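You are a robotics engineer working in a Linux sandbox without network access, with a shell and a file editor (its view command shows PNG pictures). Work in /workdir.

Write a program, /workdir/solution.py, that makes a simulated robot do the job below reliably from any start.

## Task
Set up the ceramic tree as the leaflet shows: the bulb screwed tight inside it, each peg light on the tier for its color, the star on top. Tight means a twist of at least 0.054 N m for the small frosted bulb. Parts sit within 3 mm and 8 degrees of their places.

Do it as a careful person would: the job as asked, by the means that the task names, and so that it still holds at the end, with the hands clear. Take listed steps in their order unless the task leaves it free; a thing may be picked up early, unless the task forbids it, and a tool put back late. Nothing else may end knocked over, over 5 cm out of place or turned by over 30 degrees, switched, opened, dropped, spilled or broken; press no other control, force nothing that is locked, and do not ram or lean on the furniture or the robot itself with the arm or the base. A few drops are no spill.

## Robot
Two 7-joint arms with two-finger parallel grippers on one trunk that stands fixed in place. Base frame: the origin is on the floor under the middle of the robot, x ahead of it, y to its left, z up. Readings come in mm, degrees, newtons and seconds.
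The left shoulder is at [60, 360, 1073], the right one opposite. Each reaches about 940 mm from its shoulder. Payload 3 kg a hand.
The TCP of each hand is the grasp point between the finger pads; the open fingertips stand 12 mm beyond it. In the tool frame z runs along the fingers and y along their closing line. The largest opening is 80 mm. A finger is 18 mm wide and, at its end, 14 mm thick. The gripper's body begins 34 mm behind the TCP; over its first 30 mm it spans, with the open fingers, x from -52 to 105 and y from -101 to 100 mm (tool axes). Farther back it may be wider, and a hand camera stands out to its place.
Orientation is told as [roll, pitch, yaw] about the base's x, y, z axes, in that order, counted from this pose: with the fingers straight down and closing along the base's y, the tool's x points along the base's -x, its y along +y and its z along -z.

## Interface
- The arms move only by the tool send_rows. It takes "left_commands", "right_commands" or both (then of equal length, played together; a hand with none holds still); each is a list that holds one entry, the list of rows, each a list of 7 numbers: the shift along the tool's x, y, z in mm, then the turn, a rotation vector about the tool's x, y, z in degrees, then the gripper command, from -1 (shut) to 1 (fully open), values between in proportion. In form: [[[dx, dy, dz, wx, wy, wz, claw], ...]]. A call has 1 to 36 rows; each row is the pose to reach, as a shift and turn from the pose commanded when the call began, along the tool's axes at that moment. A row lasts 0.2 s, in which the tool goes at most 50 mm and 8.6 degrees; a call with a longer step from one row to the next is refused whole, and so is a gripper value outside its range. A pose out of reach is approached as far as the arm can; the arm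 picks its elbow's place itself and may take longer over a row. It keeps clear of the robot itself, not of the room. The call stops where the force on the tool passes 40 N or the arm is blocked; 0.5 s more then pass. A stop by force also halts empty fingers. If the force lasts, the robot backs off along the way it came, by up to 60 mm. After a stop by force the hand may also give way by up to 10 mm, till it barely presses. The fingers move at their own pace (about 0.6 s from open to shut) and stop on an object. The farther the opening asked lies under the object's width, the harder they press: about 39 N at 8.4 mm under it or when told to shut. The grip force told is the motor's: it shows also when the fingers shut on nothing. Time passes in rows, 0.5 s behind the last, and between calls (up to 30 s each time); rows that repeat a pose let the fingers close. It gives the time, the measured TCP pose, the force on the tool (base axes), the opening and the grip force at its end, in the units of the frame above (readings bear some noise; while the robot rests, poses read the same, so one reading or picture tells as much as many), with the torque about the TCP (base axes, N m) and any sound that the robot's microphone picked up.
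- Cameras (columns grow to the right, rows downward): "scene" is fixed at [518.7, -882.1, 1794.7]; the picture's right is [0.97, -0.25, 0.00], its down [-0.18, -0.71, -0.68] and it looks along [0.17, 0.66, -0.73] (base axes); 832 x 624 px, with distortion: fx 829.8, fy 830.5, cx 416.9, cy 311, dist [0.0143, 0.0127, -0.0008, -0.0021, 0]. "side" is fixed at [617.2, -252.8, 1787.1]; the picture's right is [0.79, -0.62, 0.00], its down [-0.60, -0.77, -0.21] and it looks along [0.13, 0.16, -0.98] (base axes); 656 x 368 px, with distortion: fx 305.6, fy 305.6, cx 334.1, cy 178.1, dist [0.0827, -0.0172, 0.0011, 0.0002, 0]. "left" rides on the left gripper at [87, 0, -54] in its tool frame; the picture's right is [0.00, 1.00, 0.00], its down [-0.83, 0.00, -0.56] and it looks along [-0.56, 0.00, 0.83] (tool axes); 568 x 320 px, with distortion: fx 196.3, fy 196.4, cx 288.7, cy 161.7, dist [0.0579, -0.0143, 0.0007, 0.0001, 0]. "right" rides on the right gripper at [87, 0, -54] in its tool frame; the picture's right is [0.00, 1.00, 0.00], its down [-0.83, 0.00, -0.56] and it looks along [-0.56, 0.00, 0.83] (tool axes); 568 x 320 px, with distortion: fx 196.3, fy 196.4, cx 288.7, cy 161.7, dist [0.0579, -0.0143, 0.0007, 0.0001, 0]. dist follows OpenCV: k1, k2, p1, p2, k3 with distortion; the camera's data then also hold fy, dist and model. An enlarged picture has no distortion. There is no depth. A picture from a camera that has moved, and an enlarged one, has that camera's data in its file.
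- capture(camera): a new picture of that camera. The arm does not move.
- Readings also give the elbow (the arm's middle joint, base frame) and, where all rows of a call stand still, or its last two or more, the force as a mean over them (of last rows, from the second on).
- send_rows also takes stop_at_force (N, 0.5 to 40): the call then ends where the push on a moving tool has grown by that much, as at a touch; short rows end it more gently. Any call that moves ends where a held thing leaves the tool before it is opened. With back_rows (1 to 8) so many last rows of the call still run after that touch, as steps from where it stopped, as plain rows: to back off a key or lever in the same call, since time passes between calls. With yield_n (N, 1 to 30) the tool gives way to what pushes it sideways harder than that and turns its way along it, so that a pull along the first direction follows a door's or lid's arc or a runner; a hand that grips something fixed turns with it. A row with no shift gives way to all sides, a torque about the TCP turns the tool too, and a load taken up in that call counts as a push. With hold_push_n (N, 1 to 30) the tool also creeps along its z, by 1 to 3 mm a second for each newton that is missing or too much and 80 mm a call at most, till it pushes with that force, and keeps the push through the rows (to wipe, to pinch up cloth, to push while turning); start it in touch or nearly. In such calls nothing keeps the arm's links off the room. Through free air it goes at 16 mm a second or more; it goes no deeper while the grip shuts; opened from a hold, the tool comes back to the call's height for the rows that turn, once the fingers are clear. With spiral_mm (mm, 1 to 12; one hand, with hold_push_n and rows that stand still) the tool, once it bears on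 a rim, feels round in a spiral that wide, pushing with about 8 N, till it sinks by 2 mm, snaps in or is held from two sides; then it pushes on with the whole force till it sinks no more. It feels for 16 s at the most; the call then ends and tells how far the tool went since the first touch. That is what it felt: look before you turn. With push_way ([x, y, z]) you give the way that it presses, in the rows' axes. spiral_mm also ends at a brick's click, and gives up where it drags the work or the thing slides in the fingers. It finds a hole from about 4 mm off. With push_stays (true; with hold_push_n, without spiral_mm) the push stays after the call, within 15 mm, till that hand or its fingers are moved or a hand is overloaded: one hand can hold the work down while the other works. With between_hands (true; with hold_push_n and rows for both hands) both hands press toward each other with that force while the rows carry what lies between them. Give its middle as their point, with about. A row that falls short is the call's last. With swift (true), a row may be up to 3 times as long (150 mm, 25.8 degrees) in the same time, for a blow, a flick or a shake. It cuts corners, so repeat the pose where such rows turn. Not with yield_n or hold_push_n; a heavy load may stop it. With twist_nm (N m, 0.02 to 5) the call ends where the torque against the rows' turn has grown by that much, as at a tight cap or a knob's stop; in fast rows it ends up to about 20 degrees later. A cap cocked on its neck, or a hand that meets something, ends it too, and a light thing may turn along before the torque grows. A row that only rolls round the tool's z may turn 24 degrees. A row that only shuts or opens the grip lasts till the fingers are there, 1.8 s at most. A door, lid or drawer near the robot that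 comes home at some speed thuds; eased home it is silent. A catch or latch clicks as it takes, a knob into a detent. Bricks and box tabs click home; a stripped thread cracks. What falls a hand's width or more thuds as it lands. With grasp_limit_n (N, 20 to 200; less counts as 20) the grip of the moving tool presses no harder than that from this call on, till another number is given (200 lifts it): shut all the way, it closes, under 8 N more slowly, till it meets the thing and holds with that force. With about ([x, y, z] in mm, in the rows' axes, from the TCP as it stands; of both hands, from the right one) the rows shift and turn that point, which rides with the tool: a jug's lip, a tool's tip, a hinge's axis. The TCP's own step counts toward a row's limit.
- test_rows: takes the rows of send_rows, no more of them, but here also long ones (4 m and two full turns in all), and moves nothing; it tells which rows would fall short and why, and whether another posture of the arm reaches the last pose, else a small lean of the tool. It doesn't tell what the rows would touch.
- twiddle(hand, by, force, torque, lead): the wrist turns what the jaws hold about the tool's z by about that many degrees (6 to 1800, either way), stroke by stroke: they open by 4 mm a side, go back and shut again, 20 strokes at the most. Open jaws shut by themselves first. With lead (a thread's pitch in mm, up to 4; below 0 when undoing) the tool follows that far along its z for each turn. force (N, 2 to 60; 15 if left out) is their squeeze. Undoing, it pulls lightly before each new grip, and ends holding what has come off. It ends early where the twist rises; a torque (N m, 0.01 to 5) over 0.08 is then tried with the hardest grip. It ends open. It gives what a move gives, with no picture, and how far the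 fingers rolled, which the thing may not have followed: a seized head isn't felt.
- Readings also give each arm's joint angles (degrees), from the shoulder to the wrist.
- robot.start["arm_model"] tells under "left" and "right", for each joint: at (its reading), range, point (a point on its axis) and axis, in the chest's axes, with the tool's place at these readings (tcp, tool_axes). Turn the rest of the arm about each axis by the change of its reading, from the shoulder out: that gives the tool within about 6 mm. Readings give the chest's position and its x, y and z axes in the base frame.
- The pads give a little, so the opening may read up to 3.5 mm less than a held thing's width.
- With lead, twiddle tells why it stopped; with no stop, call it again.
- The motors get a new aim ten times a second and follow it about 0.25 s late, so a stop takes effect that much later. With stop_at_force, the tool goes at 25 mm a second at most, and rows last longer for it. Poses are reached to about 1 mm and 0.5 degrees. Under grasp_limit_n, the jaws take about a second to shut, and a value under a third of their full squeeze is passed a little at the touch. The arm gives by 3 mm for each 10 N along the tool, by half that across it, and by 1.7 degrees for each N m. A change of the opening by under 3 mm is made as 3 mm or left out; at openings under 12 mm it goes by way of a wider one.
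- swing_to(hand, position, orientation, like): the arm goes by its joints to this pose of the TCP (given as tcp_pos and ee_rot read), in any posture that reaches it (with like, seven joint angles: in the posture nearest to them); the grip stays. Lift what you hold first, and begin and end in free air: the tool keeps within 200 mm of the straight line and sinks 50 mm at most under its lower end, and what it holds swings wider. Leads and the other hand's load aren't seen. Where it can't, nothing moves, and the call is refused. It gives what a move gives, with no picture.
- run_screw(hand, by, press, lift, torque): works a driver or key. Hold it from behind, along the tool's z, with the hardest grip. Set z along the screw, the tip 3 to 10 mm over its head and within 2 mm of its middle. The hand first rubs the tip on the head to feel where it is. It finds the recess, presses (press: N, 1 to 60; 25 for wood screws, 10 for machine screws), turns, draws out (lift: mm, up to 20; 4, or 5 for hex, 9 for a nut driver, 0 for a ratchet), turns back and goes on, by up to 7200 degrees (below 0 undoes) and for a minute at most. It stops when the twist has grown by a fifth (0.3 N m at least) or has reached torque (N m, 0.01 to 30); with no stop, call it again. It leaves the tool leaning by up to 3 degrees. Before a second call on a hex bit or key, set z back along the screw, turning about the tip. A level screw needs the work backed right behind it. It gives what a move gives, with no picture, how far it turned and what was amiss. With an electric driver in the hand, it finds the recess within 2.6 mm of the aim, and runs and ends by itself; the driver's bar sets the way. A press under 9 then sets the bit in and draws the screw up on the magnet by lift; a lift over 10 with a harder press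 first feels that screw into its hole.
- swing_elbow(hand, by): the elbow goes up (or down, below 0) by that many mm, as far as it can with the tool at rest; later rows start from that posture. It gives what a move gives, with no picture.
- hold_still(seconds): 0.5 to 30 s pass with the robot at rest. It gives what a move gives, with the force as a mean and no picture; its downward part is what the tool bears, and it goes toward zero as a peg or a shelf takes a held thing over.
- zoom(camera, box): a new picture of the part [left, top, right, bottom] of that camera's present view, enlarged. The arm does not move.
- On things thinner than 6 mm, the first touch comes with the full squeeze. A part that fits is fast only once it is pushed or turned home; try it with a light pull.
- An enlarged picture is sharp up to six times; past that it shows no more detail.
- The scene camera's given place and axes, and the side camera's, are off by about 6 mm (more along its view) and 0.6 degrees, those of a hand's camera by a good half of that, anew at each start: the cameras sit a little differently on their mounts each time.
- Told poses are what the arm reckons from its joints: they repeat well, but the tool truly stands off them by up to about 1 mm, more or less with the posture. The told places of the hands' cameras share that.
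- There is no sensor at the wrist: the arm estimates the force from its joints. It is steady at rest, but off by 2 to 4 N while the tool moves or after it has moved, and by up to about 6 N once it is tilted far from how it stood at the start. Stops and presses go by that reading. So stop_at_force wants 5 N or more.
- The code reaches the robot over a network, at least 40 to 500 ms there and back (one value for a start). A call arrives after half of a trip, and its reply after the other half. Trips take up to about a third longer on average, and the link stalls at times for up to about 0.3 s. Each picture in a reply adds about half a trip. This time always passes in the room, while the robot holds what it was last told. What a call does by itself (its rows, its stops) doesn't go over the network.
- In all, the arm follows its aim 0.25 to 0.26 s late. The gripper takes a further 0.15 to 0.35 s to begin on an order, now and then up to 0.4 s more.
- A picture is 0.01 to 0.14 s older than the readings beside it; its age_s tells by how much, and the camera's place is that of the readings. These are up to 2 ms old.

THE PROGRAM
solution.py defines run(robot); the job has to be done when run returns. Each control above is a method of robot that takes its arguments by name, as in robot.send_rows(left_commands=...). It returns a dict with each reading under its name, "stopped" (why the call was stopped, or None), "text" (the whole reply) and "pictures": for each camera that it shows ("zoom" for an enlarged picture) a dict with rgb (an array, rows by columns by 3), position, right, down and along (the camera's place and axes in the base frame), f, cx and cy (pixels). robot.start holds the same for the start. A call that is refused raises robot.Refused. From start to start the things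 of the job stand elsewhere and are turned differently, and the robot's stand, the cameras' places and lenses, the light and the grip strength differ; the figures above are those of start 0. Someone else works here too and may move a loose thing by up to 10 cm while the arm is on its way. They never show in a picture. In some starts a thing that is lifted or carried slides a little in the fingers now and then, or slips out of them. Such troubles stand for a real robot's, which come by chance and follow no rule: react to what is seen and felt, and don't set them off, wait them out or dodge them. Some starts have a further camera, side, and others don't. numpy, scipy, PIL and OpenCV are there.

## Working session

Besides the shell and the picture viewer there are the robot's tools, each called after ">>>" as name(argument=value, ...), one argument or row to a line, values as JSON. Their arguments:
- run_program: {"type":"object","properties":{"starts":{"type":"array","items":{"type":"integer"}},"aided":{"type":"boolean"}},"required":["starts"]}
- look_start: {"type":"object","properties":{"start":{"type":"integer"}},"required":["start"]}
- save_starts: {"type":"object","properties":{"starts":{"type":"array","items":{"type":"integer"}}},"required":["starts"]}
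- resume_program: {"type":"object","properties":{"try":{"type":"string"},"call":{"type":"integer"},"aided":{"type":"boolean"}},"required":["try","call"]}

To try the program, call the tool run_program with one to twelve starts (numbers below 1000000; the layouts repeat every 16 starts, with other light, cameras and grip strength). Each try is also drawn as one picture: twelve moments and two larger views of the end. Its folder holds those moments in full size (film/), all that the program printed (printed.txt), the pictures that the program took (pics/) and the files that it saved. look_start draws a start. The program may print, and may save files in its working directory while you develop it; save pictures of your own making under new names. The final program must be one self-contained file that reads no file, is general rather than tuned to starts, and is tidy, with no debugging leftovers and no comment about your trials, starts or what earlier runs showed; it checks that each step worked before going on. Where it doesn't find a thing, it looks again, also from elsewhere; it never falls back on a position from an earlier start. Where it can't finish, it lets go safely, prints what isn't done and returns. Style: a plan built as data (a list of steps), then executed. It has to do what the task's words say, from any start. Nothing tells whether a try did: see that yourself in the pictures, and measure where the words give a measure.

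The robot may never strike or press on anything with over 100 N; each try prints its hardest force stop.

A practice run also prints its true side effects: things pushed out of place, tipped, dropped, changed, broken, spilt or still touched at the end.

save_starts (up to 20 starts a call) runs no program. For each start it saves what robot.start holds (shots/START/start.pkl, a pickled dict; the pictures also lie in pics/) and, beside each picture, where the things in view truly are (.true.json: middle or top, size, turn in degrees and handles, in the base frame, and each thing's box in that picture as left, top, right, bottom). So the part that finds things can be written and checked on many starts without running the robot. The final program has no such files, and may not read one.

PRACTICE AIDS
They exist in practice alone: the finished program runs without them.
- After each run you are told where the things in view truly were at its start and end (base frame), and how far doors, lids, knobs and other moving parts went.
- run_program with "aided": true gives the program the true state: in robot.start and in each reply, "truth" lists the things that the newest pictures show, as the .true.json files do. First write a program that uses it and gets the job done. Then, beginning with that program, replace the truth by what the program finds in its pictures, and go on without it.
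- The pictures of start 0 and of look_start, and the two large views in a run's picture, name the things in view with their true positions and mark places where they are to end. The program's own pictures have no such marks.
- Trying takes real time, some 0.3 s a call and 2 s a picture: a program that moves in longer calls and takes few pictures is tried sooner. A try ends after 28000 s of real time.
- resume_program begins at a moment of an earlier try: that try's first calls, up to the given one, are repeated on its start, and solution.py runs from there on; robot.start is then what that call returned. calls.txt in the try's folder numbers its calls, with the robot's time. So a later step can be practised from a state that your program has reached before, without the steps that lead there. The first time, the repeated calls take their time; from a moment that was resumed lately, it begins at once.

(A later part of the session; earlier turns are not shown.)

```bash
cd /workdir && sed -n 1,420p src/g_job.py
```

```text
# ------------------------------------------------------------------------------------------------ the job

# Where the left hand takes its overviews, as (x, y, z, pitch, yaw) from under its shoulder; the right one mirrors them.
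# Each further round is gone through only if the rounds before it did not show all parts.
OVERVIEWS = [
    [(540, -30, 27, 0, 0), (540, -250, 27, 0, 0), (670, -160, 7, 12, 0)],
    [(640, 80, 27, 0, -50), (660, -300, 17, -12, -35), (480, -140, 27, 8, 0)],
]
PATIENCE = 70       # how many acts may pass with no part gained; one that ends in trouble counts as five
TROUBLES = (Trouble, ValueError, IndexError, cv2.error)     # the last three come of pictures that show nothing usable


class Job:
    def __init__(self, robot):
        self.hands = [Hand(robot, name) for name in ("left", "right")]
        self.scene = Scene(self.hands)
        self.site = self.tree_origin = None
        self.calibrated = self.surveyed = self.tight = self.inspected = False

    # .......................................................................................... getting about

    def travel(self, hand, tool):
        load = load_balls(hand.load.kind, hand.grasp) if hand.load else None
        if self.scene.ground is None:
            stops = [tool]
        else:
            stops = self.scene.space(hand.load).route(hand, hand.grip, hand.tool, tool, load)
        if stops is None:
            raise Trouble("there is no free way")
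        hand.way_out = []
        hand.move(*stops, speed=HANDLING[hand.load.kind].speed if hand.load else 45)

    def go_home(self, hand):
        if not hand.at_home():
            self.travel(hand, hand.home)
            hand.ease_posture()

    def make_way_for(self, hand):
        for other in self.hands:
            if other is not hand:
                self.go_home(other)

    # .......................................................................................... seeing

    def calibrate(self):
        """Raises both hands over everything and finds how their cameras sit."""
        for hand in self.hands:
            hand.opening = 50
            hand.move(shifted(hand.tool, max(hand.home[2, 3] - hand.tool[2, 3], 0) * UP), hand.home)
            hand.ease_posture()
        for hand in self.hands:
            for tool in self.overviews(hand, OVERVIEWS[0] + OVERVIEWS[1]):
                hand.move(tool)
                if hand.calibrate():
                    break
            self.go_home(hand)
        self.calibrated = True

    @staticmethod
    def overviews(hand, places):
        return [tool_frame(hand.shoulder + [x, y * hand.side, z], (0, pitch, yaw * hand.side))
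                for x, y, z, pitch, yaw in places]

    def survey(self):
        """Finds all parts anew, and looks from more places while one is missing; a bulb may not show on the stand."""
        views = []
        for places in OVERVIEWS:
            for hand in self.hands:
                self.make_way_for(hand)
                for tool in self.overviews(hand, places):
                    self.travel(hand, tool)
                    views.append(hand.zoom(WIDE_WINDOW))
            if self.identify(views):
                break
        if self.scene.ground is None:
            raise Trouble("the stand and the tree are not in sight")
        if not any(part.kind == "bulb" for part in self.scene.parts):
            self.scene.parts.append(Part("bulb", self.scene.seats("bulb")[1][0]))
        self.surveyed = True

    def identify(self, views):
        """Brings the scene up to date with the overviews, and tells whether they show all parts."""
        scene = self.scene
        heights = np.arange(600, 900, 3) if scene.ground is None else scene.ground.height + np.arange(-3, 13, 3)
        stand = search_stand(views, heights)
        if stand is None and scene.ground is None:
            return False
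        table = stand.pose[2, 3] if scene.ground is None else scene.ground.height
        tree = search_tree(views, table + np.array([0, BOARD_LOW, TREE_SEAT]), [stand] if stand else [])
        if tree is None:
            return False
        self.renew(stand, tree, table)
        for kind, count in COUNTS.items():
            missing = count - sum(part.kind == kind for part in scene.parts)
            scene.parts += search(kind, missing, views, scene.parts, table, (-6, 230 if scene.ground else 28))
        if scene.ground is None:
            lows = [part.lowest() for part in scene.parts if abs(part.lowest() - table) < 7]
            scene.ground = Ground(views, scene.parts, (table + np.median(lows)) / 2)
        scene.ground.follow_boards(views, scene.parts)
        scene.level(scene.ground.height)
        return len(scene.parts) == 2 + sum(COUNTS.values())

    def renew(self, stand, tree, table):
        """Takes over new poses of the stand and the tree, with all that is set into them, and forgets the rest."""
        scene = self.scene
        scene.parts = [part for part in scene.parts if part.base or part.kind not in COUNTS] or [stand, tree]
        old_stand, old_tree = scene.one("stand"), scene.one("tree")
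        if scene.riders(old_tree) and abs(wrapped(yaw_of(tree.pose) - yaw_of(old_tree.pose))) > 90:
            tree.pose = tree.pose @ frame(yaw=180)
        old_tree.base = old_stand if abs(tree.pose[2, 3] - table - TREE_SEAT) < 4.5 else None
        if old_tree.base:
            offset = (place_of(tree.pose) - place_of(old_stand.pose)) * [1, 1, 0]
            scene.set_pose(old_stand, shifted(old_stand.pose, offset))
        elif stand:
            scene.set_pose(old_stand, stand.pose)
        scene.set_pose(old_tree, tree.pose)

    def locate(self, part, views, reach, play=2.0):
        """Corrects a part's pose from close views, and searches round it if they don't show it there."""
        parts, table = self.scene.parts, self.scene.ground.height
        pose, agreed = fit_resting(views, part, parts, table, play, reach)
        if agreed < 0.65 and (part.base is None or part.kind in BIG_PARTS):
            found = search_near(views, part, parts, table)
            other, more = fit_resting(views, part, parts, table, 2.0, 3.0, found) if found else (pose, 0)
            if more > agreed + 0.15:
                pose, agreed = other, more
        if agreed < 0.5:
            raise Trouble(f"the {part.kind} part is not where it was")
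        self.scene.set_pose(part, pose)

    def check_load(self, hand, view):
        """Corrects how the held part lies in the fingers, if the picture tells that clearly."""
        part = Part(hand.load.kind, view.tool @ hand.grasp)
        pose, agreed = fit_part([view], part, held_guesses(part, view.tool), self.scene.riders(hand.load), held=True)
        if agreed > 0.5:
            hand.grasp = inv(view.tool) @ pose

    @staticmethod
    def look_at(hand, part, margin):
        pose = hand.tool @ hand.grasp if part is hand.load else part.pose
        return hand.look(carry(pose, part.shape.balls[:, :3]), margin)

    @staticmethod
    def look_at_seat(hand, seat):
        """A picture of the held part and of what lies round its seat."""
        held = Part(hand.load.kind, hand.tool @ hand.grasp)
        return hand.look(np.vstack([carry(seat, ring(*HANDLING[held.kind].sight, 6)), *held.hulls()]), 6)

    def look_round(self, part):
        """Close views of a small part from two sides."""
        views = []
        for hand, tool in self.scene.vantages(part):
            self.make_way_for(hand)
            self.travel(hand, tool)
            views.append(self.look_at(hand, part, 20))
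        return views

    def unexamined(self):
        return [part for part in self.scene.loose(*COUNTS)
                if not part.examined and (not part.upright or self.scene.seat_near(part) is not None)]

    def examine(self):
        """Finds out just how a loose part lies, or whether it is in its seat after all."""
        scene, part = self.scene, self.unexamined()[0]
        views, seat = self.look_round(part), scene.seat_near(part)
        with scene.supposing([] if seat is None else [(part, seat)]):
            seated = seat is not None and (not views or self.sits_well(views, part))
        if seated:
            part.pose, part.base = seat, scene.seats(part.kind)[0]
        elif views:
            self.locate(part, views, 5.0, 3.0)
            part.pose = shifted(part.pose, max(scene.ground.height - part.lowest(), 0) * UP)
        part.examined = True

    def peek(self, hand, part, tools):
        """Corrects a part's pose from the first of these tool poses at which there is room."""
        costs = self.scene.space().cost(hand, hand.grip, np.array(tools), [(0, 0)])
        self.travel(hand, tools[np.argmax(costs < costs.min() + 0.3)])
        self.locate(part, [self.look_at(hand, part, 8)], 5.0)

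    # .......................................................................................... handling

    def reach_for(self, move):
        """Brings the open fingers round a part, looking twice on the way; gives up if the part is not as planned."""
        hand, part, planned, views = move.hand, move.part, move.take, []
        mark = part.base if part.kind == "bulb" and part.base else part
        hand.grip, hand.opening = move.grip, move.grip.opening
        self.travel(hand, backed(planned, LOOKS[0]))
        for back, reach, speed in ((LOOKS[1], 5.0, 25), (0, 2.5, 8 if part.upright else 2)):
            views.append(self.look_at(hand, mark, 8))
            self.locate(mark, views, reach)
            if max(apart(move.take, planned)) > 8:
                return False
            hand.move(backed(move.take, back), speed=speed, exact=not back)
        return True

    def pick(self, move):
        """Shuts the fingers on the part that they stand round, and lifts it."""
        hand, part, grip, scene = move.hand, move.part, move.grip, self.scene
        hand.set_fingers(0, grasp_limit_n=HANDLING[part.kind].force)
        if not grip.width - 3.5 < hand.width < grip.width + 3 + abs(grip.skew) / 8:
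            raise Trouble(f"the fingers missed the {part.kind} part")
        if abs(part.lowest() - scene.ground.height) < 4.4 and part.upright:
            scene.level(0.7 * scene.ground.height + 0.3 * part.lowest())
        hand.load, hand.source = part, (hand.tool, part.pose, lift_of(move))
        hand.grasp = inv(hand.tool) @ part.pose if grip.direct else inv(move.spin @ grip.tool)
        hand.move(backed(hand.tool, rise=lift_of(move)), speed=10)
        part.past += (part.middle,)
        if part.base is not move.base:
            part.base = None

    def bring_over(self, hand, goal, hover):
        """Carries the held part to where its goal is in sight."""
        self.travel(hand, first_aim(goal @ inv(hand.grasp), hand.load.kind, hover))

    def hold_over(self, hand, goal, height, speed, lead_in=False, exact=False):
        """Brings the held part to this height above its goal."""
        over = backed(goal @ inv(hand.grasp), rise=height)
        if self.scene.space(hand.load).arm_gaps(hand, hand.grip, over[None])[0] < -3:
            raise Trouble(f"there is no room to set the {hand.load.kind} part down as it is held")
        way = [backed(over, *stop) for stop in LEAD_IN[::2] if lead_in and hand.load.kind not in BIG_PARTS]
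        hand.move(*way[:1], over, speed=speed, exact=exact)
        if lead_in:
            hand.way_out = [over, *way]

    def set_down(self, hand, goal, hover):
        """Sets the held part on the table, or the tree on its stand."""
        self.bring_over(hand, goal, hover)
        if hand.load.kind in BIG_PARTS:
            self.check_load(hand, self.look_at(hand, hand.load, 8))
        self.hold_over(hand, goal, hover, 20, lead_in=True, exact=True)
        self.hold_over(hand, goal, -0.3, 6 if hover > 20 else 3)
        if hand.miss(goal @ inv(hand.grasp)) > 4:
            raise Trouble(f"the {hand.load.kind} part did not go all the way down")
        self.let_go(hand, goal)

    def insert(self, hand, base, seat):
        """Aims the held part at its hole by sight, feels its way in, and lets it go; `seat` is in the base's frame."""
        hover, probe, drop = HANDLING[hand.load.kind].heights
        self.bring_over(hand, base.pose @ seat, hover)
        self.check_load(hand, self.look_at(hand, hand.load, 8))
        views = [self.look_at_seat(hand, base.pose @ seat)]
        self.locate(base, views, 4.0, 1.5)
        self.hold_over(hand, base.pose @ seat, hover, 20, lead_in=True)
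        ahead = unit((place_of(hand.tool) - views[0].eye) * [1, 1, 0])
        for nudge in (0, -1.8, 1.8, -3.5, 3.5):
            view = self.look_at_seat(hand, base.pose @ seat)
            self.check_load(hand, view)
            self.locate(base, [*views, view], 2.5, 1.0)
            goal = shifted(base.pose @ seat, nudge * ahead)
            self.hold_over(hand, goal, hover, 10, exact=True)
            self.hold_over(hand, goal, probe, 3)
            if self.height_over(hand, base, seat) < probe + 2.7:
                self.hold_over(hand, goal, drop, 3)
                if hand.miss(goal @ inv(hand.grasp)) < drop + 3.8:
                    self.let_go(hand, base.pose @ seat)
                    return
            self.hold_over(hand, goal, hover, 5)
            views = []
        raise Trouble(f"the {hand.load.kind} part does not go into its hole")

    def height_over(self, hand, base, seat):
        """How far the held part is above its seat, though it may have slid and the base given way under it."""
        view = self.look_at_seat(hand, base.pose @ seat)
        held, base_pose = Part(hand.load.kind, view.tool @ hand.grasp), base.pose
        pose, _ = fit_part([view], held, held_guesses(held, view.tool)[:1], held=True, sunk=True)
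        if base.kind == "tree":
            base_pose, _ = fit_part([view], base, [Guess(base.pose, (1.5, 1.5, 1.5, 3, 3, 1), 4.0)], self.scene.parts)
        return (inv(base_pose @ seat) @ pose)[2, 3]

    def let_go(self, hand, pose):
        self.scene.set_pose(hand.load, pose)
        hand.load.examined, hand.load, hand.way_out = False, None, []
        hand.set_fingers(hand.grip.opening)
        hand.move(backed(hand.tool, RETREAT), speed=20)

    def sits_well(self, views, part):
        """Whether the pictures show a part in its seat; the bulb may have been screwed in deeper."""
        lean = 0.6 if part.kind in BIG_PARTS else 3
        guesses = [Guess(shifted(part.pose, -sink * UP), (1, 1, 2, lean, lean, 2), 3.0)
                   for sink in ((0, 4, 8) if part.kind == "bulb" else (0,))]
        pose, agreed = fit_part(views, part, guesses, self.scene.parts, sunk=True)
        shift = Part(part.kind, pose).middle - part.middle
        return agreed > 0.5 and norm(shift[:2]) < 5.5 and shift[2] < 3.2 and tilt_of(inv(part.pose) @ pose) < 9

    def confirm(self, part):
        """Takes a closer look at a part that does not seem to be in its seat."""
        views = [] if part.kind in BIG_PARTS else self.look_round(part)
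        if not (views and self.sits_well(views, part)):
            part.base = None
            raise Trouble(f"the {part.kind} part is not in its seat")

    def choose(self, moves):
        """The first of the moves that has a free way and that the arm can follow."""
        for move in moves[:8]:
            self.make_way_for(move.hand)
            way = self.scene.way(move)
            if way and move.hand.can_follow(way):
                return move
        return None

    def transfer(self, moves):
        """Carries out the best of the moves, and tells whether there was one."""
        move = self.choose(moves)
        if move is None:
            return False
        hand, part = move.hand, move.part
        seat = inv(self.scene.footing(move.base)) @ move.goal @ inv(move.spin)
        if part.kind == "tree" and part.base is None:
            self.peek(hand, move.base, [backed(move.give, rise=rise) for rise in range(-100, 61, 40)])
        with hand.minding(move.take):
            if not self.reach_for(move):
                return True
            self.pick(move)
        with hand.minding(move.give):
            self.place(move, seat)
        return True

    def place(self, move, seat):
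        """Sets the held part down at a pose that is given in its footing's frame, and sees how it rests."""
        hand, part, base = move.hand, move.part, move.base
        goal = self.scene.footing(base) @ seat
        if base and part.kind != "tree":
            self.insert(hand, base, seat)
        else:
            self.set_down(hand, frame(place_of(part.pose), yaw=yaw_of(goal)) if part.base else goal, move.hover)
        part.base = base
        if part.upright:
            view = self.look_at(hand, part, 12 if base else 20)
            if base and not self.sits_well([view], part):
                self.confirm(part)
            if base is None or part.kind == "tree":
                self.locate(part, [view], 3.0)

    def park(self, part, avoid=()):
        return self.transfer(self.scene.parking_moves(part, self.site, avoid))

    def unblock(self, part, places, possible):
        """Parks a small part that keeps something from being possible, and tells whether it did."""
        if possible():
            return False
        small = [other for other in self.scene.loose("bulb", *PEG_COLOURS) if other is not part]
        small.sort(key=lambda other: min(norm(other.middle - place) for place in places))
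        for count in range(1, min(len(small), 6) + 1):
            with self.scene.supposing(without=small[:count]):
                if not possible():
                    continue
            return any(self.park(other, places) for other in reversed(small[:count]))
        return False

    def recover(self):
        """Puts down what is held, frees the hands and has the table surveyed again."""
        self.surveyed = self.inspected = False
        for hand in self.hands:
            if hand.load and hand.width > 3:
                with suppress(*TROUBLES):
                    self.put_back(hand)
            hand.load = None
            if not hand.at_home():
                with suppress(Trouble):
                    hand.set_fingers(max(hand.opening, hand.grip.opening))
                    if hand.tool[2, 3] < hand.home[2, 3] - 60:
                        hand.move(backed(hand.tool, 35), speed=15)

    def put_back(self, hand):
        """Sets the held part down gently at a free spot, or else where it came from."""
        places, (_, _, rise) = self.scene.resting_places(hand), hand.source
        with suppress(Trouble):
            hand.move(*hand.way_out or [hand.tool], speed=6)
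        for tool in places:
            with suppress(Trouble):
                if hand.miss(backed(tool, rise=rise)) > 25:
                    self.travel(hand, backed(tool, rise=rise))
                hand.move(backed(tool, rise=rise), speed=6)
                hand.feel_to(tool)
                return

    # .......................................................................................... the steps

    def at_site(self):
        stand = self.scene.one("stand")
        if self.scene.riders(stand):
            self.site = place_of(stand.pose).copy()
        return self.site is not None and norm((self.site - place_of(stand.pose))[:2]) < 15

    def mounted(self, kind):
        return sum(part.kind == kind and part.base is not None for part in self.scene.parts) == COUNTS.get(kind, 1)

    def bring_stand(self):
        """Clears a site within reach of both arms and sets the stand there."""
        scene, stand = self.scene, self.scene.one("stand")
        if self.site is None:
            self.site = scene.choose_site()
            return
        self.site[2] = scene.ground.height
        goals = frame(self.site) @ SPINS
        under = [part for part in scene.loose("bulb", *PEG_COLOURS)
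                 if cdist(part.balls()[:, :2], self.site[None, :2]).min() < 80]
        if under:
            self.clear(under)
        elif not (self.free(scene.stranded(self.site)) or self.transfer(scene.moves(stand, goals))
                  or self.unblock(stand, [stand.middle, self.site], lambda: scene.moves(stand, goals))):
            self.site = None
            raise Trouble("the stand can't be moved")

    def free(self, parts):
        """Parks one of these parts, or else one that is in their way, and tells whether it did."""
        def can_hold(part):
            return lambda: any(self.scene.holds(part, direct=False))

        return (any(self.park(part) for part in parts)
                or any(self.unblock(part, [part.middle], can_hold(part)) for part in parts))

    def clear(self, parts):
        """Gets one of these parts out of a tight place; if there is no other way, the tree is set aside for that."""
        if self.free(parts):
            return
        moves = self.scene.unmounting_moves(parts, self.site, self.tree_origin) if self.mounted("tree") else []
```

```bash
cd /workdir && sed -n 420,567p src/g_job.py
```

```text
        moves = self.scene.unmounting_moves(parts, self.site, self.tree_origin) if self.mounted("tree") else []
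        if not self.transfer(moves):
            raise Trouble(f"the {parts[0].kind} part can't be picked up")
        self.free(parts)

    def mount(self, kind):
        """Sets one more part of this kind into its seat, or makes that possible; tight moves come last."""
        scene = self.scene
        base, _ = scene.seats(kind)
        parts = sorted(scene.loose(kind), key=lambda part: norm(part.middle - base.middle))
        if not parts:
            raise Trouble(f"no loose {kind} part is in sight")
        for tight in (False, True):
            if any(self.transfer(scene.seat_moves(part, tight)) for part in parts):
                return
            turned = scene.best_turn(parts, tight) if base.kind == "tree" else None
            if turned is not None and self.transfer(scene.moves(base, turned[None], base.base)):
                return
        if not any(self.unblock(part, [part.middle, base.middle], lambda: scene.seat_moves(part)) for part in parts):
            self.clear(parts)

    def mount_tree(self):
        self.tree_origin = place_of(self.scene.one("tree").pose)
        if not self.free(self.scene.stranded(self.site)):
            self.mount("tree")

    def screw_bulb(self):
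        """Runs the bulb in, then tightens it with a push that keeps the stand from turning along."""
        stand, bulb = self.scene.one("stand"), self.scene.one("bulb")
        moves = self.scene.screw_moves()
        if not moves:
            raise Trouble("there is no room to turn the bulb")
        hand = moves[0].hand
        self.make_way_for(hand)
        with hand.minding(moves[0].take):
            if not self.reach_for(moves[0]):
                return
            start, excess = moves[0].take, bulb.pose[2, 3] - stand.pose[2, 3] - BULB_HOME
            left = min(excess + 1.5, BULB_LOOSE - BULB_HOME) / BULB_LEAD * 360
            for _ in range(3):
                if left > 100:
                    reply = hand.act("twiddle", hand=hand.name, by=float(left), force=12, lead=BULB_LEAD)
                    left -= abs(reply["fingers rolled"])
                    hand.move(shifted(start, (place_of(hand.tool) - place_of(start)) * UP), exact=True)
            tight = any(self.tighten(hand, backed(start, -excess)) > 1.3 * BULB_TWIST for _ in range(6))
            self.scene.set_pose(bulb, stand.pose @ frame(BULB_HOME * UP))
            hand.move(backed(hand.tool, LOOKS[0]), speed=25)
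            self.locate(stand, [self.look_at(hand, stand, 15)], 4.0)
            if self.bulb_excess() > 3 or not tight:
                raise Trouble("the bulb is not tight yet")
        self.tight = True

    def bulb_excess(self):
        """How far the bulb stands out of the socket, as seen from the side."""
        stand, bulb = self.scene.one("stand"), self.scene.one("bulb")
        guesses = [Guess(shifted(bulb.pose, rise * UP), (1.5, 1.5, 2, 0, 0, 0), 3.0) for rise in (0, 4, 8)]
        pose, agreed = fit_part(self.look_round(bulb), bulb, guesses, self.scene.parts, sunk=True)
        if agreed < 0.4:
            bulb.base = None
            raise Trouble("the bulb is not in the socket")
        bulb.pose = frame([*place_of(stand.pose)[:2], pose[2, 3]])
        return pose[2, 3] - self.scene.ground.height - BULB_HOME

    @staticmethod
    def tighten(hand, start):
        """Turns the bulb on, at most till the lightly shut fingers slip, and gives the twist that they had on it."""
        hand.move(start, exact=True)
        hand.set_fingers(0, grasp_limit_n=22)
        hand.send([hand.aim @ frame(yaw=turn) for turn in range(5, 121, 5)], hold_push_n=7)
        twist = hand.reading("ft_torque")[2]
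        hand.set_fingers(SCREW_GRIP.opening)
        return twist - hand.reading("ft_torque")[2]

    def inspect(self):
        """Looks the finished tree over from both sides."""
        scene, views = self.scene, []
        tree = scene.one("tree")
        for hand in self.hands:
            self.make_way_for(hand)
            for x, y, yaw in ((-60, 0, 0), (0, 90, -70)):
                tool = tool_frame(place_of(tree.pose) + [x, y * hand.side, 320], (0, 0, yaw * hand.side))
                if np.isfinite(hand.strain(tool)):
                    self.travel(hand, tool)
                    views.append(hand.look(np.vstack(hulls_of([tree, *scene.riders(tree)])), 10))
        doubtful = []
        for view in views:
            self.locate(tree, [view], 5.0)
            doubtful.append({part for part in scene.riders(tree) if not self.sits_well([view], part)})
        for part in set.intersection(*doubtful) if doubtful else ():
            self.confirm(part)
        self.inspected = True

    def hands_clear(self):
        return all(hand.at_home() for hand in self.hands)

    def clear_hands(self):
        for hand in self.hands:
            self.go_home(hand)

    def progress(self):
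        return self.tight + sum(part.base is not None for part in self.scene.parts)


@dataclass
class Step:
    name: str
    done: callable
    act: callable
    asked: bool = True      # whether the task asks for it, or it only serves the other steps


def plan_for(job):
    """The steps in the leaflet's order.  An act does one piece of its step; the first step not done comes next."""
    def mounting(name, kind):
        return Step(name, lambda: job.mounted(kind), lambda: job.mount(kind))

    return [
        Step("calibrate the hand cameras", lambda: job.calibrated, job.calibrate, False),
        Step("find the parts", lambda: job.surveyed, job.survey, False),
        Step("look closely at the parts that lie", lambda: not job.unexamined(), job.examine, False),
        Step("set the stand within reach", job.at_site, job.bring_stand, False),
        mounting("set the bulb into the socket", "bulb"),
        Step("screw the bulb tight", lambda: job.tight, job.screw_bulb),
        Step("set the tree on the stand", lambda: job.mounted("tree"), job.mount_tree),
        *[mounting(f"set the {colour} pegs into their tier", colour) for colour in PEG_COLOURS],
        mounting("set the star on top", "star"),
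        Step("look the tree over", lambda: job.inspected, job.inspect),
        Step("take the hands away", job.hands_clear, job.clear_hands),
    ]


def run(robot):
    job = Job(robot)
    plan, progress, patience = plan_for(job), 0, PATIENCE
    while patience > 0 and (step := next((step for step in plan if not step.done()), None)):
        try:
            step.act()
            patience -= 1
        except TROUBLES as trouble:
            print(f"Could not {step.name}: {trouble}.")
            patience -= 5
            job.recover()
        if job.progress() > progress:
            progress, patience = job.progress(), PATIENCE
    with suppress(*TROUBLES):
        job.clear_hands()
    left = [step.name for step in plan if step.asked and not step.done()]
    print(f"Not done: {'; '.join(left)}." if left else "The tree is set up.")
```

```bash
cd /workdir && cat src/e_plan.py
```

```text
# ------------------------------------------------------------------------------------------------ grips

@dataclass(eq=False)
class Grip:
    """A way to hold a part: `tool` is the tool's pose in the part's frame."""
    tool: np.ndarray
    width: float
    handicap: float = 0.0
    direct: bool = True     # whether the part can go to its seat in this grip
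    skew: float = 0.0       # by how much the closing fingers turn a lying part
    air: float = 12.0

    @property
    def opening(self):
        return self.width + self.air + 0.4 * abs(self.skew)

    @property
    def levels(self):
        """Whether a part that lay aslant is set down level from this grip."""
        return not self.direct and abs(self.tool[2, 1]) < 0.5

    @property
    def approach(self):
        return swivelled(self.tool, self.skew)


def hold(lean, height, ahead=0.0, spin=0.0, flipped=False):
    """The fingers lean toward the part's axis, which passes `ahead` of the TCP; the camera is low unless flipped."""
    return frame(yaw=spin) @ tool_frame((-ahead, 0, height), (0, -lean, 0)) @ frame(yaw=180 * flipped)


def swivelled(tool, turn):
    """A hold on a lying part, turned about the vertical."""
    pivot = tool[2, 3] * UP
    return frame(pivot, roll=turn) @ shifted(tool, -pivot)


def hold_lying(lean, height, radius, flipped=False):
    """A hold in which the fingertips stay just over what the part lies on."""
    tip = 9.5 * np.sin(np.radians(lean)) + 6.5 * abs(np.cos(np.radians(lean))) + 2.5
    return hold(lean, height, tip + 1 - 0.87 * radius, flipped=flipped)


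def standing_grips(width, height, ahead):
    """Grips on a standing round part; those that open less far, or that can only park it, come second."""
    holds = [(hold(lean, height, ahead), handicap, True) for lean, handicap in ((26, 0), (31, 0.2), (20, 0.3))]
    holds += [(hold(lean, height, min(lean, 5), flipped=True), 0.6 + lean / 100, False) for lean in (0, 25, 35, 41, 46)]
    holds.append((hold(47, height - 4.5, 10, flipped=True), 1.9, False))
    return [Grip(tool, width, handicap + extra, direct, air=air)
            for tool, handicap, direct in holds for air, extra in ((12, 0), (7, 0.45))]


def lying_grips(radius, length, necks, leans):
    """Grips across a lying round part at its (height, width) necks, of which the first is the best, and end to end."""
    grips = [Grip(hold_lying(lean, necks[0][0], radius), necks[0][1], 0.6 + max(lean - 50, 0) / 12) for lean in leans]
    for lean, flipped in itertools.product((40, 50, 70, 90, 110, 130, 140), (False, True)):
        handicap = 1 + abs(lean - 90) / 100
        grips += [Grip(hold_lying(lean, height, radius, flipped), width, handicap + 0.7 * rank + abs(skew) / 15,
                       False, skew, 10) for rank, (height, width) in enumerate(necks) for skew in range(-60, 61, 15)]
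        endwise = swivelled(hold_lying(lean, length / 2, radius, flipped), 90)
        grips += [Grip(shifted(endwise, (0, aside, 0)), length, handicap + 0.9 + abs(aside) / 5, False)
                  for aside in ((-5.5, 0, 5.5) if 60 < lean < 120 else (0,))]
    return grips


def flat_star_grips():
    """Grips on the tips of the two level arms of a star that lies on either face."""
    return [Grip(frame(yaw=spin) @ hold_lying(lean, 43.7, 4.3, flipped), 40, 1 + abs(lean - 50) / 100,
                 direct=lean < 61 and not flipped)
            for spin in (90, -90) for lean in (40, 45, 53, 60, 90, 120, 140) for flipped in (False, True)]


@dataclass
class Handling:
    standing: list  # grips
    lying: list
    force: float
    lift: float     # how far it is raised before it is carried
    heights: tuple  # how far above its seat it is aimed, is checked for having gone in, and is let go
    speed: float
    round: bool = True
    sight: tuple = (25, STEM)   # the radius and the height of a ring round its seat that must be in the picture

    def grips(self, upright, direct):
        grips = self.standing if upright else self.standing + self.lying
        return sorted((grip for grip in grips if grip.direct or not direct), key=lambda grip: grip.handicap)


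PEG_HANDLING = Handling(standing_grips(11.6, 26.7, 7),
                        lying_grips(5.9, 39, [(21, 11.6), (13, 11.6), (29, 11.6)], (45, 53, 60)),
                        20, 46, (14.5, 6, 1.4), 30)
HANDLING = {
    **{colour: PEG_HANDLING for colour in PEG_COLOURS},
    "bulb": Handling(standing_grips(22, 33, 5), lying_grips(11, 53, [(31, 22), (7, 11.4)], (40, 45, 53)),
                     20, 46, (11, 1.5, 0.3), 30, sight=(50, -20)),
    "star": Handling([Grip(hold(lean, 39, 0, spin, flipped), 8, lean / 80 + 0.2 * flipped, air=16)
                      for lean in (0, 15, 25) for spin in (0, 180) for flipped in (False, True)],
                     flat_star_grips(), 20, 40, (15, 5.5, 1.5), 25, False),
    "stand": Handling([Grip(hold(lean, height, flipped=flipped), 22, lean / 100 + 0.1 * flipped + (lean > 40))
                       for lean, height in ((0, 48), (15, 49.5), (22, 50), (30, 50.2), (38, 50.2), (46, 50.2))
                       for flipped in (False, True)], [], 200, 12, (12, 0, 0), 18),
    "tree": Handling([Grip(hold(0, 197, spin=spin), 18, air=18) for spin in range(0, 360, 30)], [],
                     200, 12, (63, 4, 0), 16, False),
}
SCREW_GRIP = Grip(hold(0, 35), 22, air=14)


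def levelling(part):
    """The turn about its middle that brings a round part level if it lies aslant, with its x axis pointing down."""
    slant, middle = 90 - tilt_of(part.pose), part.shape.middle * UP
    return frame(middle, pitch=slant if HANDLING[part.kind].round and abs(slant) < 21 else 0) @ frame(-middle)


def equal_poses(part, levelled):
    """The poses that look like the part's; in the first, a round part's x axis points down."""
    if not HANDLING[part.kind].round:
        return part.pose[None]
    return part.pose @ frame(yaw=bearing(-part.pose[2])) @ (levelling(part) if levelled else np.eye(4)) @ SPINS


# ------------------------------------------------------------------------------------------------ free space

ROOMY = 12.0    # a gap that needs no care


def gripper_boxes(grip):
    """(corner, corner, rounding) of boxes that hold the gripper, with some air, while its fingers move."""
    inner, outer = grip.width / 2, grip.opening / 2
    boxes = [((-9, inner, -6), (9, outer + 15, 12), 2.5), ((-11, inner + 9, -34), (11, outer + 27, -6), 2.0)]
    boxes += [(np.multiply(low, (1, -1, 1)), np.multiply(high, (1, -1, 1)), edge) for low, high, edge in boxes]
    return boxes + [((-23, -104, -62), (23, 104, -31), 8.0), ((-33, -105, -118), (33, 105, -56), 10.0),
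                    ((-56, -16, -94), (-25, 16, -48), 3.0)]


WRIST_BALLS = np.array([(95, 0, -69, 27), (45, 0, -90, 14), (65, 0, -82, 14),
                        (0, 0, -150, 60), (0, 0, -210, 70)], float)


class Space:
    """The room that is left between some parts, the ground and the far end of the work place."""

    def __init__(self, ground, parts):
        self.ground, boards = ground, ground.balls()
        self.balls = np.vstack([boards, *(part.balls() + [0, 0, 0, self.berth(part)] for part in parts)])
        self.index, self.first_part = cKDTree(self.balls[:, :3]), len(boards)

    def berth(self, part):
        """A peg that stands free topples at a touch, and is given more room."""
        return 1.5 * (part.kind in PEG_COLOURS and part.upright and part.lowest() < self.ground.height + 5)

    def room(self, points):
        """The level distance from the points to the nearest thing."""
        return np.min(cdist(points[:, :2], self.balls[:, :2]) - self.balls[:, 3], axis=1)

    def gaps(self, tools, centres, radii, half=np.zeros(3)):
        """For each tool pose, the narrowest gap round its rounded boxes, which lie along the tool's axes.

        To come close to the table or a board does no harm, so gaps to these count up to 2 mm more.
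        """
        count, flat = centres.shape[1], centres.reshape(-1, 3)
        pairs = cKDTree(flat).sparse_distance_matrix(self.index, norm(half) + radii.max() + 9 + ROOMY,
                                                     output_type="ndarray")
        owner, balls = pairs["i"] // count, self.balls[pairs["j"]]
        local = np.einsum("nk,nkj->nj", balls[:, :3] - flat[pairs["i"]], tools[owner, :3, :3])
        near = norm(np.maximum(np.abs(local) - half, 0), axis=1) - radii[pairs["i"] % count] - balls[:, 3]
        extent = (np.abs(tools[:, :3, :3]) @ half)[:, None] + radii[:, None]
        height = centres[..., 2] - extent[..., 2] - self.ground.height
        behind = self.ground.far_end + 0.45 * height - centres[..., 0] - extent[..., 0]
        gaps = np.minimum(height + 2 * height.clip(0, 1), behind).min(1).clip(max=ROOMY)
        np.minimum.at(gaps, owner, near + 2 * near.clip(0, 1) * (pairs["j"] < self.first_part))
        return gaps

    def ball_gaps(self, tools, balls):
        return self.gaps(tools, carry(tools, balls[:, :3]), balls[:, 3])

    def arm_gaps(self, hand, grip, tools):
        wrist, elbow = hand.joints(tools)
        forearm = wrist[:, None] + unit(elbow - wrist)[:, None] * np.array([0, 70, 140, 210])[:, None]
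        wrists = [hand.wrist(tools, swing) for swing in (-35, 0, 35)]
        bulges = np.stack([joint + 82 * axis for joint, axis in wrists], axis=1)
        gaps = [self.gaps(tools, forearm, np.full(4, 75.0)), self.gaps(tools, bulges[:, 1:2], np.full(1, 50.0)),
                self.gaps(tools, bulges[:, ::2], np.full(2, 58.0)).clip(1), self.ball_gaps(tools, WRIST_BALLS)]
        for low, high, edge in gripper_boxes(grip):
            gaps.append(self.gaps(tools, carry(tools, [np.add(low, high) / 2]), np.array([edge]),
                                  np.abs(np.subtract(high, low)) / 2 - edge))
        return np.min(gaps, axis=0)

    def cost(self, hand, grip, tools, stops, load=None):
        """What it costs to pass the stops (back, rise, out) at each of these tool poses; `load` is held at the last."""
        paths = np.stack([backed(tools, *stop) for stop in stops], axis=1)
        cost = hand.strain(paths).max(1) + hand.wariness(tools)
        cost[(np.abs(tools[:, 2, 1]) > 0.14) | (tools[:, 2, 2] > -0.45)] = np.inf
        live = np.isfinite(cost)
        if live.any():
            gaps = self.arm_gaps(hand, grip, paths[live].reshape(-1, 4, 4)).reshape(-1, len(stops)).min(1)
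            if load is not None:
                gaps = np.minimum(gaps, self.ball_gaps(paths[live, -1], load) + 2)
            cost[live] += np.where(gaps > 0.3, (1 - gaps / ROOMY) ** 2 + 2 * np.exp(-gaps.clip(0) / 1.2), np.inf)
        return cost

    def route(self, hand, grip, start, end, load=None):
        """The stops of a short and low way between two tool poses that keeps clear of things; None if there is none."""
        low = min(start[2, 3], end[2, 3])
        for rise, pull in sorted(itertools.product((0, 20, 45, 80, 130, 190, 260, 330), (0, 60, 130, 200)),
                                 key=lambda option: option[0] + 1.5 * option[1]):
            vias = [shifted(tool, max(low + rise - tool[2, 3], 0) * UP
                            + pull * unit((hand.shoulder - place_of(tool)) * [1, 1, 0])) for tool in (start, end)]
            tools = np.vstack([start[None], hand.path([start, *vias, end], 12, 6)])
            wrong = ~np.isfinite(hand.strain(tools))
            if wrong[np.argmin(wrong):-1].any():
                continue
            gaps = self.arm_gaps(hand, grip, tools)
            if load is not None:
                gaps = np.minimum(gaps, self.ball_gaps(tools, load))
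            need = [min(gaps[k], 4) - 1 + 0.15 * norm(place_of(tools) - place_of(tools[k]), axis=1) for k in (0, -1)]
            if np.all(gaps >= np.min(need, axis=0).clip(max=9)):
                return [via for via, tool in zip(vias, (start, end)) if norm(via - tool) > 1] + [end]
        return None
```

```bash
cd /workdir && cat src/b_vision.py
```

```text
# ------------------------------------------------------------------------------------------------ pictures

class View:
    """An undistorted picture with the pose of its camera (x right, y down, z along) and of the tool."""

    def __init__(self, picture, camera, tool, gain, opening, load=()):
        self.rgb = picture["rgb"].astype(np.float32) * gain
        self.f, self.centre = picture["f"], np.array([picture["cx"], picture["cy"]]) - 0.5
        self.camera, self.tool, self.opening, self.load = camera, tool, opening, list(load)
        self.size = self.rgb.shape[:2]
        self.cache = {}

    @property
    def eye(self):
        return place_of(self.camera)

    def project(self, points):
        local = (points - self.eye) @ self.camera[:3, :3]
        return local[..., :2] / np.maximum(local[..., 2:], 1.0) * self.f + self.centre

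    def scale(self, points):
        """Pixels per mm at these points."""
        return self.f / np.maximum((points - self.eye) @ self.camera[:3, 2], 1.0)

    def rays(self, pixels):
        return np.c_[(pixels - self.centre) / self.f, np.ones(len(pixels))] @ self.camera[:3, :3].T

    @staticmethod
    def sample(image, pixels):
        return ndimage.map_coordinates(image, [pixels[..., 1], pixels[..., 0]], np.float32, order=1, cval=np.nan)

    def stencil(self, hulls, grow=0):
        """Where these convex pieces lie in the picture."""
        mask = np.zeros(self.size, np.uint8)
        for points in hulls:
            pixels = np.clip(self.project(points[self.scale(points) < self.f / 5]), -8000, 8000)
            if len(pixels):
                cv2.fillConvexPoly(mask, cv2.convexHull(np.round(pixels * 8).astype(np.int32)), 1, shift=3)
        return cv2.dilate(mask, np.ones((2 * grow + 1,) * 2, np.uint8))

    def fingers(self):
        inner = self.opening / 2
        boxes = [((-9, inner + 1, -6), (9, inner + 14, 10)), ((-11, inner + 9, -34), (11, inner + 26, -6))]
        return [carry(self.tool, block(low, high) * [1, side, 1]) for low, high in boxes for side in (-1, 1)]

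    def contrast(self, colour):
        """A picture that is bright where things have this colour, in the shade as in the light."""
        if colour not in self.cache:
            shade = (self.rgb.max(2) + 0.6) / 1.3 if colour in (*PEG_COLOURS, "brass") else 1
            self.cache[colour] = self.rgb @ np.array(CONTRASTS[colour], np.float32) / shade
        return self.cache[colour]

    def mask(self, colour):
        if "masks" not in self.cache:
            self.cache["masks"] = colour_masks(self.rgb)
        return self.cache["masks"][colour]

    def thickness(self, colour):
        """For each pixel, how deep it lies inside a patch of this colour."""
        if (colour, "thickness") not in self.cache:
            mask = cv2.morphologyEx(self.mask(colour).astype(np.uint8), cv2.MORPH_CLOSE, np.ones((3, 3), np.uint8))
            if colour != "white":
                mask = ndimage.binary_fill_holes(mask).astype(np.uint8)
            self.cache[colour, "thickness"] = cv2.distanceTransform(mask, cv2.DIST_L2, 5)
        return self.cache[colour, "thickness"]


CONTRASTS = {"red": (1, -0.8, -0.2), "yellow": (0.5, 0.5, -1), "brass": (0.6, 0.4, -1), "blue": (-0.8, -0.2, 1),
             "white": (0.2, 0.3, 0.5), "black": (-0.3, -0.4, -0.3), "rim": (1, -0.6, 0.6)}


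def table_colour(rgb):
    """The commonest near-grey colour of a picture."""
    pixels = rgb.reshape(-1, 3)
    top = pixels.max(1)
    return np.median(pixels[top - pixels.min(1) <= 0.2 * top], axis=0)


def colour_masks(rgb):
    """Colour classes of a picture whose gain makes the table grey, at a level near 1."""
    hue, saturation, value = cv2.split(cv2.cvtColor(cv2.GaussianBlur(rgb, (0, 0), 0.7), cv2.COLOR_RGB2HSV))
    pale = saturation < 0.13
    level = np.clip(np.median(value[pale]), 0.7, 1.3) if pale.any() else 1.0

    def near(middle, width):
        return np.abs(wrapped(hue - middle)) < width

    return {"red": near(357, 15) & (saturation > 0.42) & (value > 0.25),
            "yellow": (near(47, 11) & (saturation > 0.55) | near(51, 9) & (saturation > 0.38)) & (value > 0.4),
            "brass": near(44, 12) & (saturation > 0.5) | near(48, 8) & (saturation > 0.33),
            "blue": near(225, 22) & (saturation > 0.38) & (value > 0.25),
            "green": near(140, 35) & (saturation > 0.25),
            "wood": near(31, 11) & (saturation > 0.22) & (saturation < 0.65),
            "white": (saturation < 0.2) & (value > 1.14 * level),
            "black": (value < 0.62 * level) & (saturation < 0.4),
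            "table": (saturation < 0.1) & (np.abs(value / level - 0.95) < 0.35)}


# ------------------------------------------------------------------------------------------------ fitting

def line_edges(view, colour, points, along, inward):
    """Edge samples on a line; `inward` points to the side that has the colour."""
    pixels = view.project(points)
    normals = unit(view.project(points + along) - pixels)[:, ::-1] * [1, -1]
    normals *= -np.sign(np.sum((view.project(points + inward) - pixels) * normals, axis=1))[:, None]
    return colour, points, normals


def outline_edges(view, part, ignored, sunk):
    """Edge samples along the outline of a part, but for its stem if that is sunk in a hole."""
    hulls = part.hulls()
    own = view.stencil(hulls)
    for (colour, _), hull in zip(part.shape.pieces, hulls):
        pixels = view.project(hull)
        corners = cv2.convexHull(pixels.astype(np.float32), returnPoints=False)[:, 0]
        corners = np.r_[corners, corners[0]]
        sides = np.diff(pixels[corners], axis=0)
        run = np.r_[0, np.cumsum(norm(sides, axis=1))]
        stations = np.linspace(0, run[-1], int(np.clip(run[-1] / 2, 8, 120)), endpoint=False)
        points = np.transpose([np.interp(stations, run, values) for values in hull[corners].T])
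        normals = unit(sides[np.searchsorted(run, stations, "right") - 1])[:, ::-1] * [1, -1]
        seen = view.sample(own | ignored, view.project(points) + 2.5 * normals) == 0
        if sunk:
            seen &= (points - place_of(part.pose)) @ axis_of(part.pose) > STEM - 0.5
        yield colour, points[seen], normals[seen]


def rim_edges(view, tree, ignored):
    """Edge samples along the visible stretches of the tree's rims."""
    posts = [carry(tree.pose, mouth + lathe((-11, 7.5), (1, 7.5))) for tier in TIERS[:3] for mouth in tier.mouths()]
    hidden = ignored | view.stencil(posts)
    for tier, hull in reversed(list(zip(TIERS, tree.hulls()))):
        angles = np.linspace(0.3, 360.3, tier.tips * 22, endpoint=False)
        points = carry(tree.pose, tier.rim(angles))
        along = unit(carry(tree.pose, tier.rim(angles + 0.2)) - points)
        outward, up = np.cross(along, axis_of(tree.pose)), axis_of(tree.pose)
        seen = np.sum((outward + up) * unit(view.eye - points), axis=1) > 0.4
        seen &= view.sample(hidden, view.project(points)) == 0
        yield line_edges(view, "rim", points[seen], along[seen], (outward - up)[seen])
        hidden = hidden | view.stencil([hull], 2)


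def stand_edges(view, stand, ignored):
    """Edge samples round the socket and round those of the red dots that face the camera."""
    def shown(colour, points, along, inward, wanted=True):
        seen = wanted & (view.sample(ignored, view.project(points)) == 0)
        along, inward = np.broadcast_to(along, points.shape), np.broadcast_to(inward, points.shape)
        return line_edges(view, colour, points[seen], along[seen], inward[seen])

    up = axis_of(stand)
    facing = stand @ frame(yaw=bearing(carry(inv(stand), view.eye)))
    ways = ring(1, 0, 60, -60)[:21] @ facing[:3, :3].T
    slope = np.tan(np.radians(elevation(carry(inv(stand), view.eye) - RIM_TOP * UP)))
    yield shown("black", carry(stand, 34.4 * UP) + 11 * ways, np.cross(up, ways), up, slope > 0.42)
    yield shown("black", carry(stand, (SOCKET_TOP - 0.3) * UP) - 10.7 * ways, np.cross(up, ways), ways - up)
    for side in (-1, 1):
        points = np.linspace((1, 11 * side, 35), (1, 11 * side, SOCKET_TOP - 1.5), 15)
        over_rim = points[:, 2] > RIM_TOP + 1.5 - 36 * slope
        yield shown("black", carry(facing, points), up, -side * facing[:3, 1], over_rim)
    for dot in carry(stand, STAND_DOTS):
        outward, sight = unit(dot - carry(stand, -20 * UP)), unit(view.eye - dot)
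        ways = unit(np.cross(sight, ring(1, 0, 16) @ view.camera[:3, :3].T))
        in_sight = (ways @ outward > -0.3) & (outward @ sight > 0.1)
        yield shown("red", dot + 2.6 * ways, np.cross(sight, ways), -ways, in_sight)


PAD_LINES = [((8.75, 3, 9.82), (8.75, 8, 9.82), (0, 0, -1)), ((8.75, 9.15, -4), (8.75, 9.15, 8), (0, -1, 0)),
             ((7, 7.64, -5.8), (-7, 7.64, -5.8), (0, -1, 0)), ((-8.75, 2, -5.18), (-8.75, 7, -5.18), (0, 0, 1))]


def pad_edges(view, tool):
    """Edge samples along the black finger pads."""
    for (start, end, inward), side in itertools.product(PAD_LINES, (-1, 1)):
        mirror = np.array([1, side, 1])
        points = carry(tool, (np.linspace(start, end, 16) + [0, view.opening / 2, 0]) * mirror)
        yield line_edges(view, "black", points, unit(points[1] - points[0]), tool[:3, :3] @ (inward * mirror))


def trace(view, colour, points, normals, reach):
    """For each edge sample, the plane through the eye in which the nearest strong edge lies, and its strength."""
    pixels = view.project(points)
    span = np.ceil(max(2.0, reach * np.median(view.scale(points))))
    steps = np.arange(-span - 1.5, span + 1.6, 0.5)
    profile = view.sample(view.contrast(colour), pixels[:, None] + normals[:, None] * steps[:, None])
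    fall, steps = np.nan_to_num(profile[:, :-4] - profile[:, 4:]), steps[2:-2]
    if colour == "white":
        fall = np.abs(fall)
    best = np.clip(np.argmax(fall * (1 - 0.4 * (steps / steps[-1]) ** 2), axis=1), 1, len(steps) - 2)
    before, peak, after = (fall[np.arange(len(best)), best + k] for k in (-1, 0, 1))
    offset = steps[best] + np.clip((before - after) / np.minimum(before - 2 * peak + after, -1e-6), -2, 2) / 4
    across = np.sum(((pixels - view.centre) + normals * offset[:, None]) * normals, axis=1) / view.f
    planes = unit(np.c_[normals, -across]) @ view.camera[:3, :3].T
    return planes, np.clip(peak / 0.08 - 0.5, 0, 1)


def fit_edges(views, edges, guess, pivot, play, reach, axes):
    """Moves a pose till its edges lie on those of the pictures.

    `play` holds the expected errors of the guess: three shifts and three turns about `pivot`, along `axes`.
    Returns the pose and the share of the edge samples that agree with it.
    """
    spread = np.r_[play[:3], np.radians(play[3:]), 0.5]
    change, pose, agreed = np.zeros(7), guess, 0.0
    for reach in np.geomspace(reach, 0.8, 5):
        found = [(points, *trace(view, colour, points, normals, reach), np.tile(view.eye, (len(points), 1)),
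                  1 / view.scale(points))
                 for view in views for colour, points, normals in edges(view, pose) if len(points)]
        if not found:
            return guess, 0.0
        points, planes, strength, eyes, pixel = (np.concatenate(column) for column in zip(*found))
        local = carry(inv(pose), points)
        noise = np.hypot(0.1, 0.4 * pixel)
        for _ in range(4):
            points = carry(pose, local)
            miss = np.sum(planes * (points - eyes), axis=1) + change[6] * pixel
            arms = points - pivot - axes @ change[:3]
            slope = np.c_[planes @ axes, np.cross(arms, planes) @ axes, pixel] * spread
            weight = strength / (1 + (miss / np.maximum(reach / 3, noise)) ** 2) / noise ** 2
            weight *= min(1.0, 40 * len(views) / len(miss))
            change += spread * np.linalg.solve(slope.T @ (slope * weight[:, None]) + np.eye(7),
                                               -slope.T @ (weight * miss) - change / np.maximum(spread, 1e-9))
            motion = frame(pivot + axes @ change[:3])
            motion[:3, :3] = Rotation.from_rotvec(axes @ change[3:6]).as_matrix()
            pose = motion @ shifted(guess, -pivot)
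        agreed = np.mean(strength * (np.abs(miss) < 3 * noise))
    return pose, agreed


def edges_of(part, views, others=(), held=False, sunk=False):
    """The function that gives the part's edges in a view at a pose."""
    def in_the_way(view):
        nearer = [other for other in others if other not in (part, part.base) and (
            other.kind == part.kind or other.base is part or view.scale(other.middle) > view.scale(part.middle))]
        return view.stencil(hulls_of(nearer) + view.fingers() + ([] if held else view.load), 2)

    ignored = {view: in_the_way(view) for view in views}
    if part.kind == "tree":
        return lambda view, pose: rim_edges(view, Part("tree", pose), ignored[view])
    if part.kind == "stand":
        return lambda view, pose: stand_edges(view, pose, ignored[view])
    return lambda view, pose: outline_edges(view, Part(part.kind, pose), ignored[view], sunk)


@dataclass
class Guess:
    """Where a fit begins.  The play is along the given axes, or else along the part's own."""
    pose: np.ndarray
    play: tuple
    reach: float
    handicap: float = 0.0
    axes: np.ndarray = None


def fit_part(views, part, guesses, others=(), held=False, sunk=False):
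    """The part's pose as the pictures show it, and how well they agree."""
    edges, fits = edges_of(part, views, others, held, sunk), []
    for guess in guesses:
        axes = (guess.pose if guess.axes is None else guess.axes)[:3, :3]
        pose, agreed = fit_edges(views, edges, guess.pose, carry(guess.pose, part.shape.middle * UP),
                                 np.array(guess.play, float), guess.reach, axes)
        fits.append((agreed - guess.handicap, pose, agreed))
    return max(fits, key=lambda fit: fit[0])[1:]


def held_guesses(part, tool):
    """The part is in the fingers as it was, or has slid.  The star is seen edge on, which hides its distance."""
    depth = part.kind != "star"
    firm = (0.7, 0.5, 0.7, 0.5, 0.5, 1) if part.kind in BIG_PARTS else (depth, 0.3, 1, 1, 1, 1)
    return [Guess(part.pose, firm, 3.5, 0, tool), Guess(part.pose, (4 * depth, 0.5, 4, 2, 8, 2), 8.0, 0.12, tool)]


def resting_guesses(part, table, play, reach):
    pose, shifts = part.pose, (play, play, play)
    if part.kind == "stand":
        return [Guess(pose @ frame(yaw=turn), (play, play, min(play, 1.5), 0, 0, 2), reach, abs(turn) / 200)
                for turn in (0, 6, -6, 12, -12)]
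    if part.kind == "tree":
        plumb = frame([*part.middle[:2], table + TREE_SEAT if part.base else pose[2, 3]], yaw=yaw_of(pose))
        return [Guess(plumb, (*shifts, 0.2, 0.2, play), reach), Guess(pose, (*shifts, 3, 3, play), reach, 0.1)]
    twist = 2 * play * (part.kind == "star")
    if part.upright:
        plumb = frame(part.middle - part.shape.middle * UP, yaw=yaw_of(pose))
        return [Guess(plumb, (*shifts, 0, 0, twist), reach), Guess(pose, (*shifts, 10, 10, twist), reach, 0.15)]
    if part.examined:
        return [Guess(pose, (play, play, 0, 0, 0, 3 * play), reach, axes=np.eye(3))]
    others = [pose @ turn for turn in part.shape.lookalikes if tilt_of(pose @ turn) < 125]
    return [Guess(option, (*shifts, 3 * play, 3 * play, twist), reach) for option in (pose, *others)]


def fit_resting(views, part, others, table, play, reach, like=None):
    """The fit for a part that rests on something, within about `play` mm of where it, or else `like`, is."""
    like = like or part
    sunk = tilt_of(like.pose) < 25 and like.pose[2, 3] > table + 5
    return fit_part(views, part, resting_guesses(like, table, play, reach), others, sunk=sunk)


def best_shift(views, edges, pose, offsets, gap):
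    """Of the given shifts of a pose, the one whose edges meet the most contrast: (score, shifted pose)."""
    score = np.zeros(len(offsets))
    for view in views:
        for colour, points, normals in edges(view, pose):
            pixels, image = view.project(points + offsets[:, None]), view.contrast(colour)
            step = normals * gap * view.scale(points)[:, None]
            fall = view.sample(image, pixels - step) - view.sample(image, pixels + step)
            score += np.tanh(np.nan_to_num(fall) / 0.6).sum(1)
    return score.max(), shifted(pose, offsets[np.argmax(score)])


def true_mount(view):
    """The camera's pose on the tool, from where the picture shows the finger pads, and how well they agree."""
    sight = unit(place_of(view.tool) - view.eye)
    axes = np.array([view.tool[:3, 1], np.cross(sight, view.tool[:3, 1]), sight])
    _, tool = best_shift([view], pad_edges, view.tool, lattice((9, 0.6), (9, 0.6), (12, 2)) @ axes, 0.6)
    tool, agreed = fit_edges([view], pad_edges, tool, view.eye, np.array([3, 3, 3, 0.22, 0.22, 0.22]), 1.5, axes.T)
    return inv(tool) @ view.camera, agreed
```

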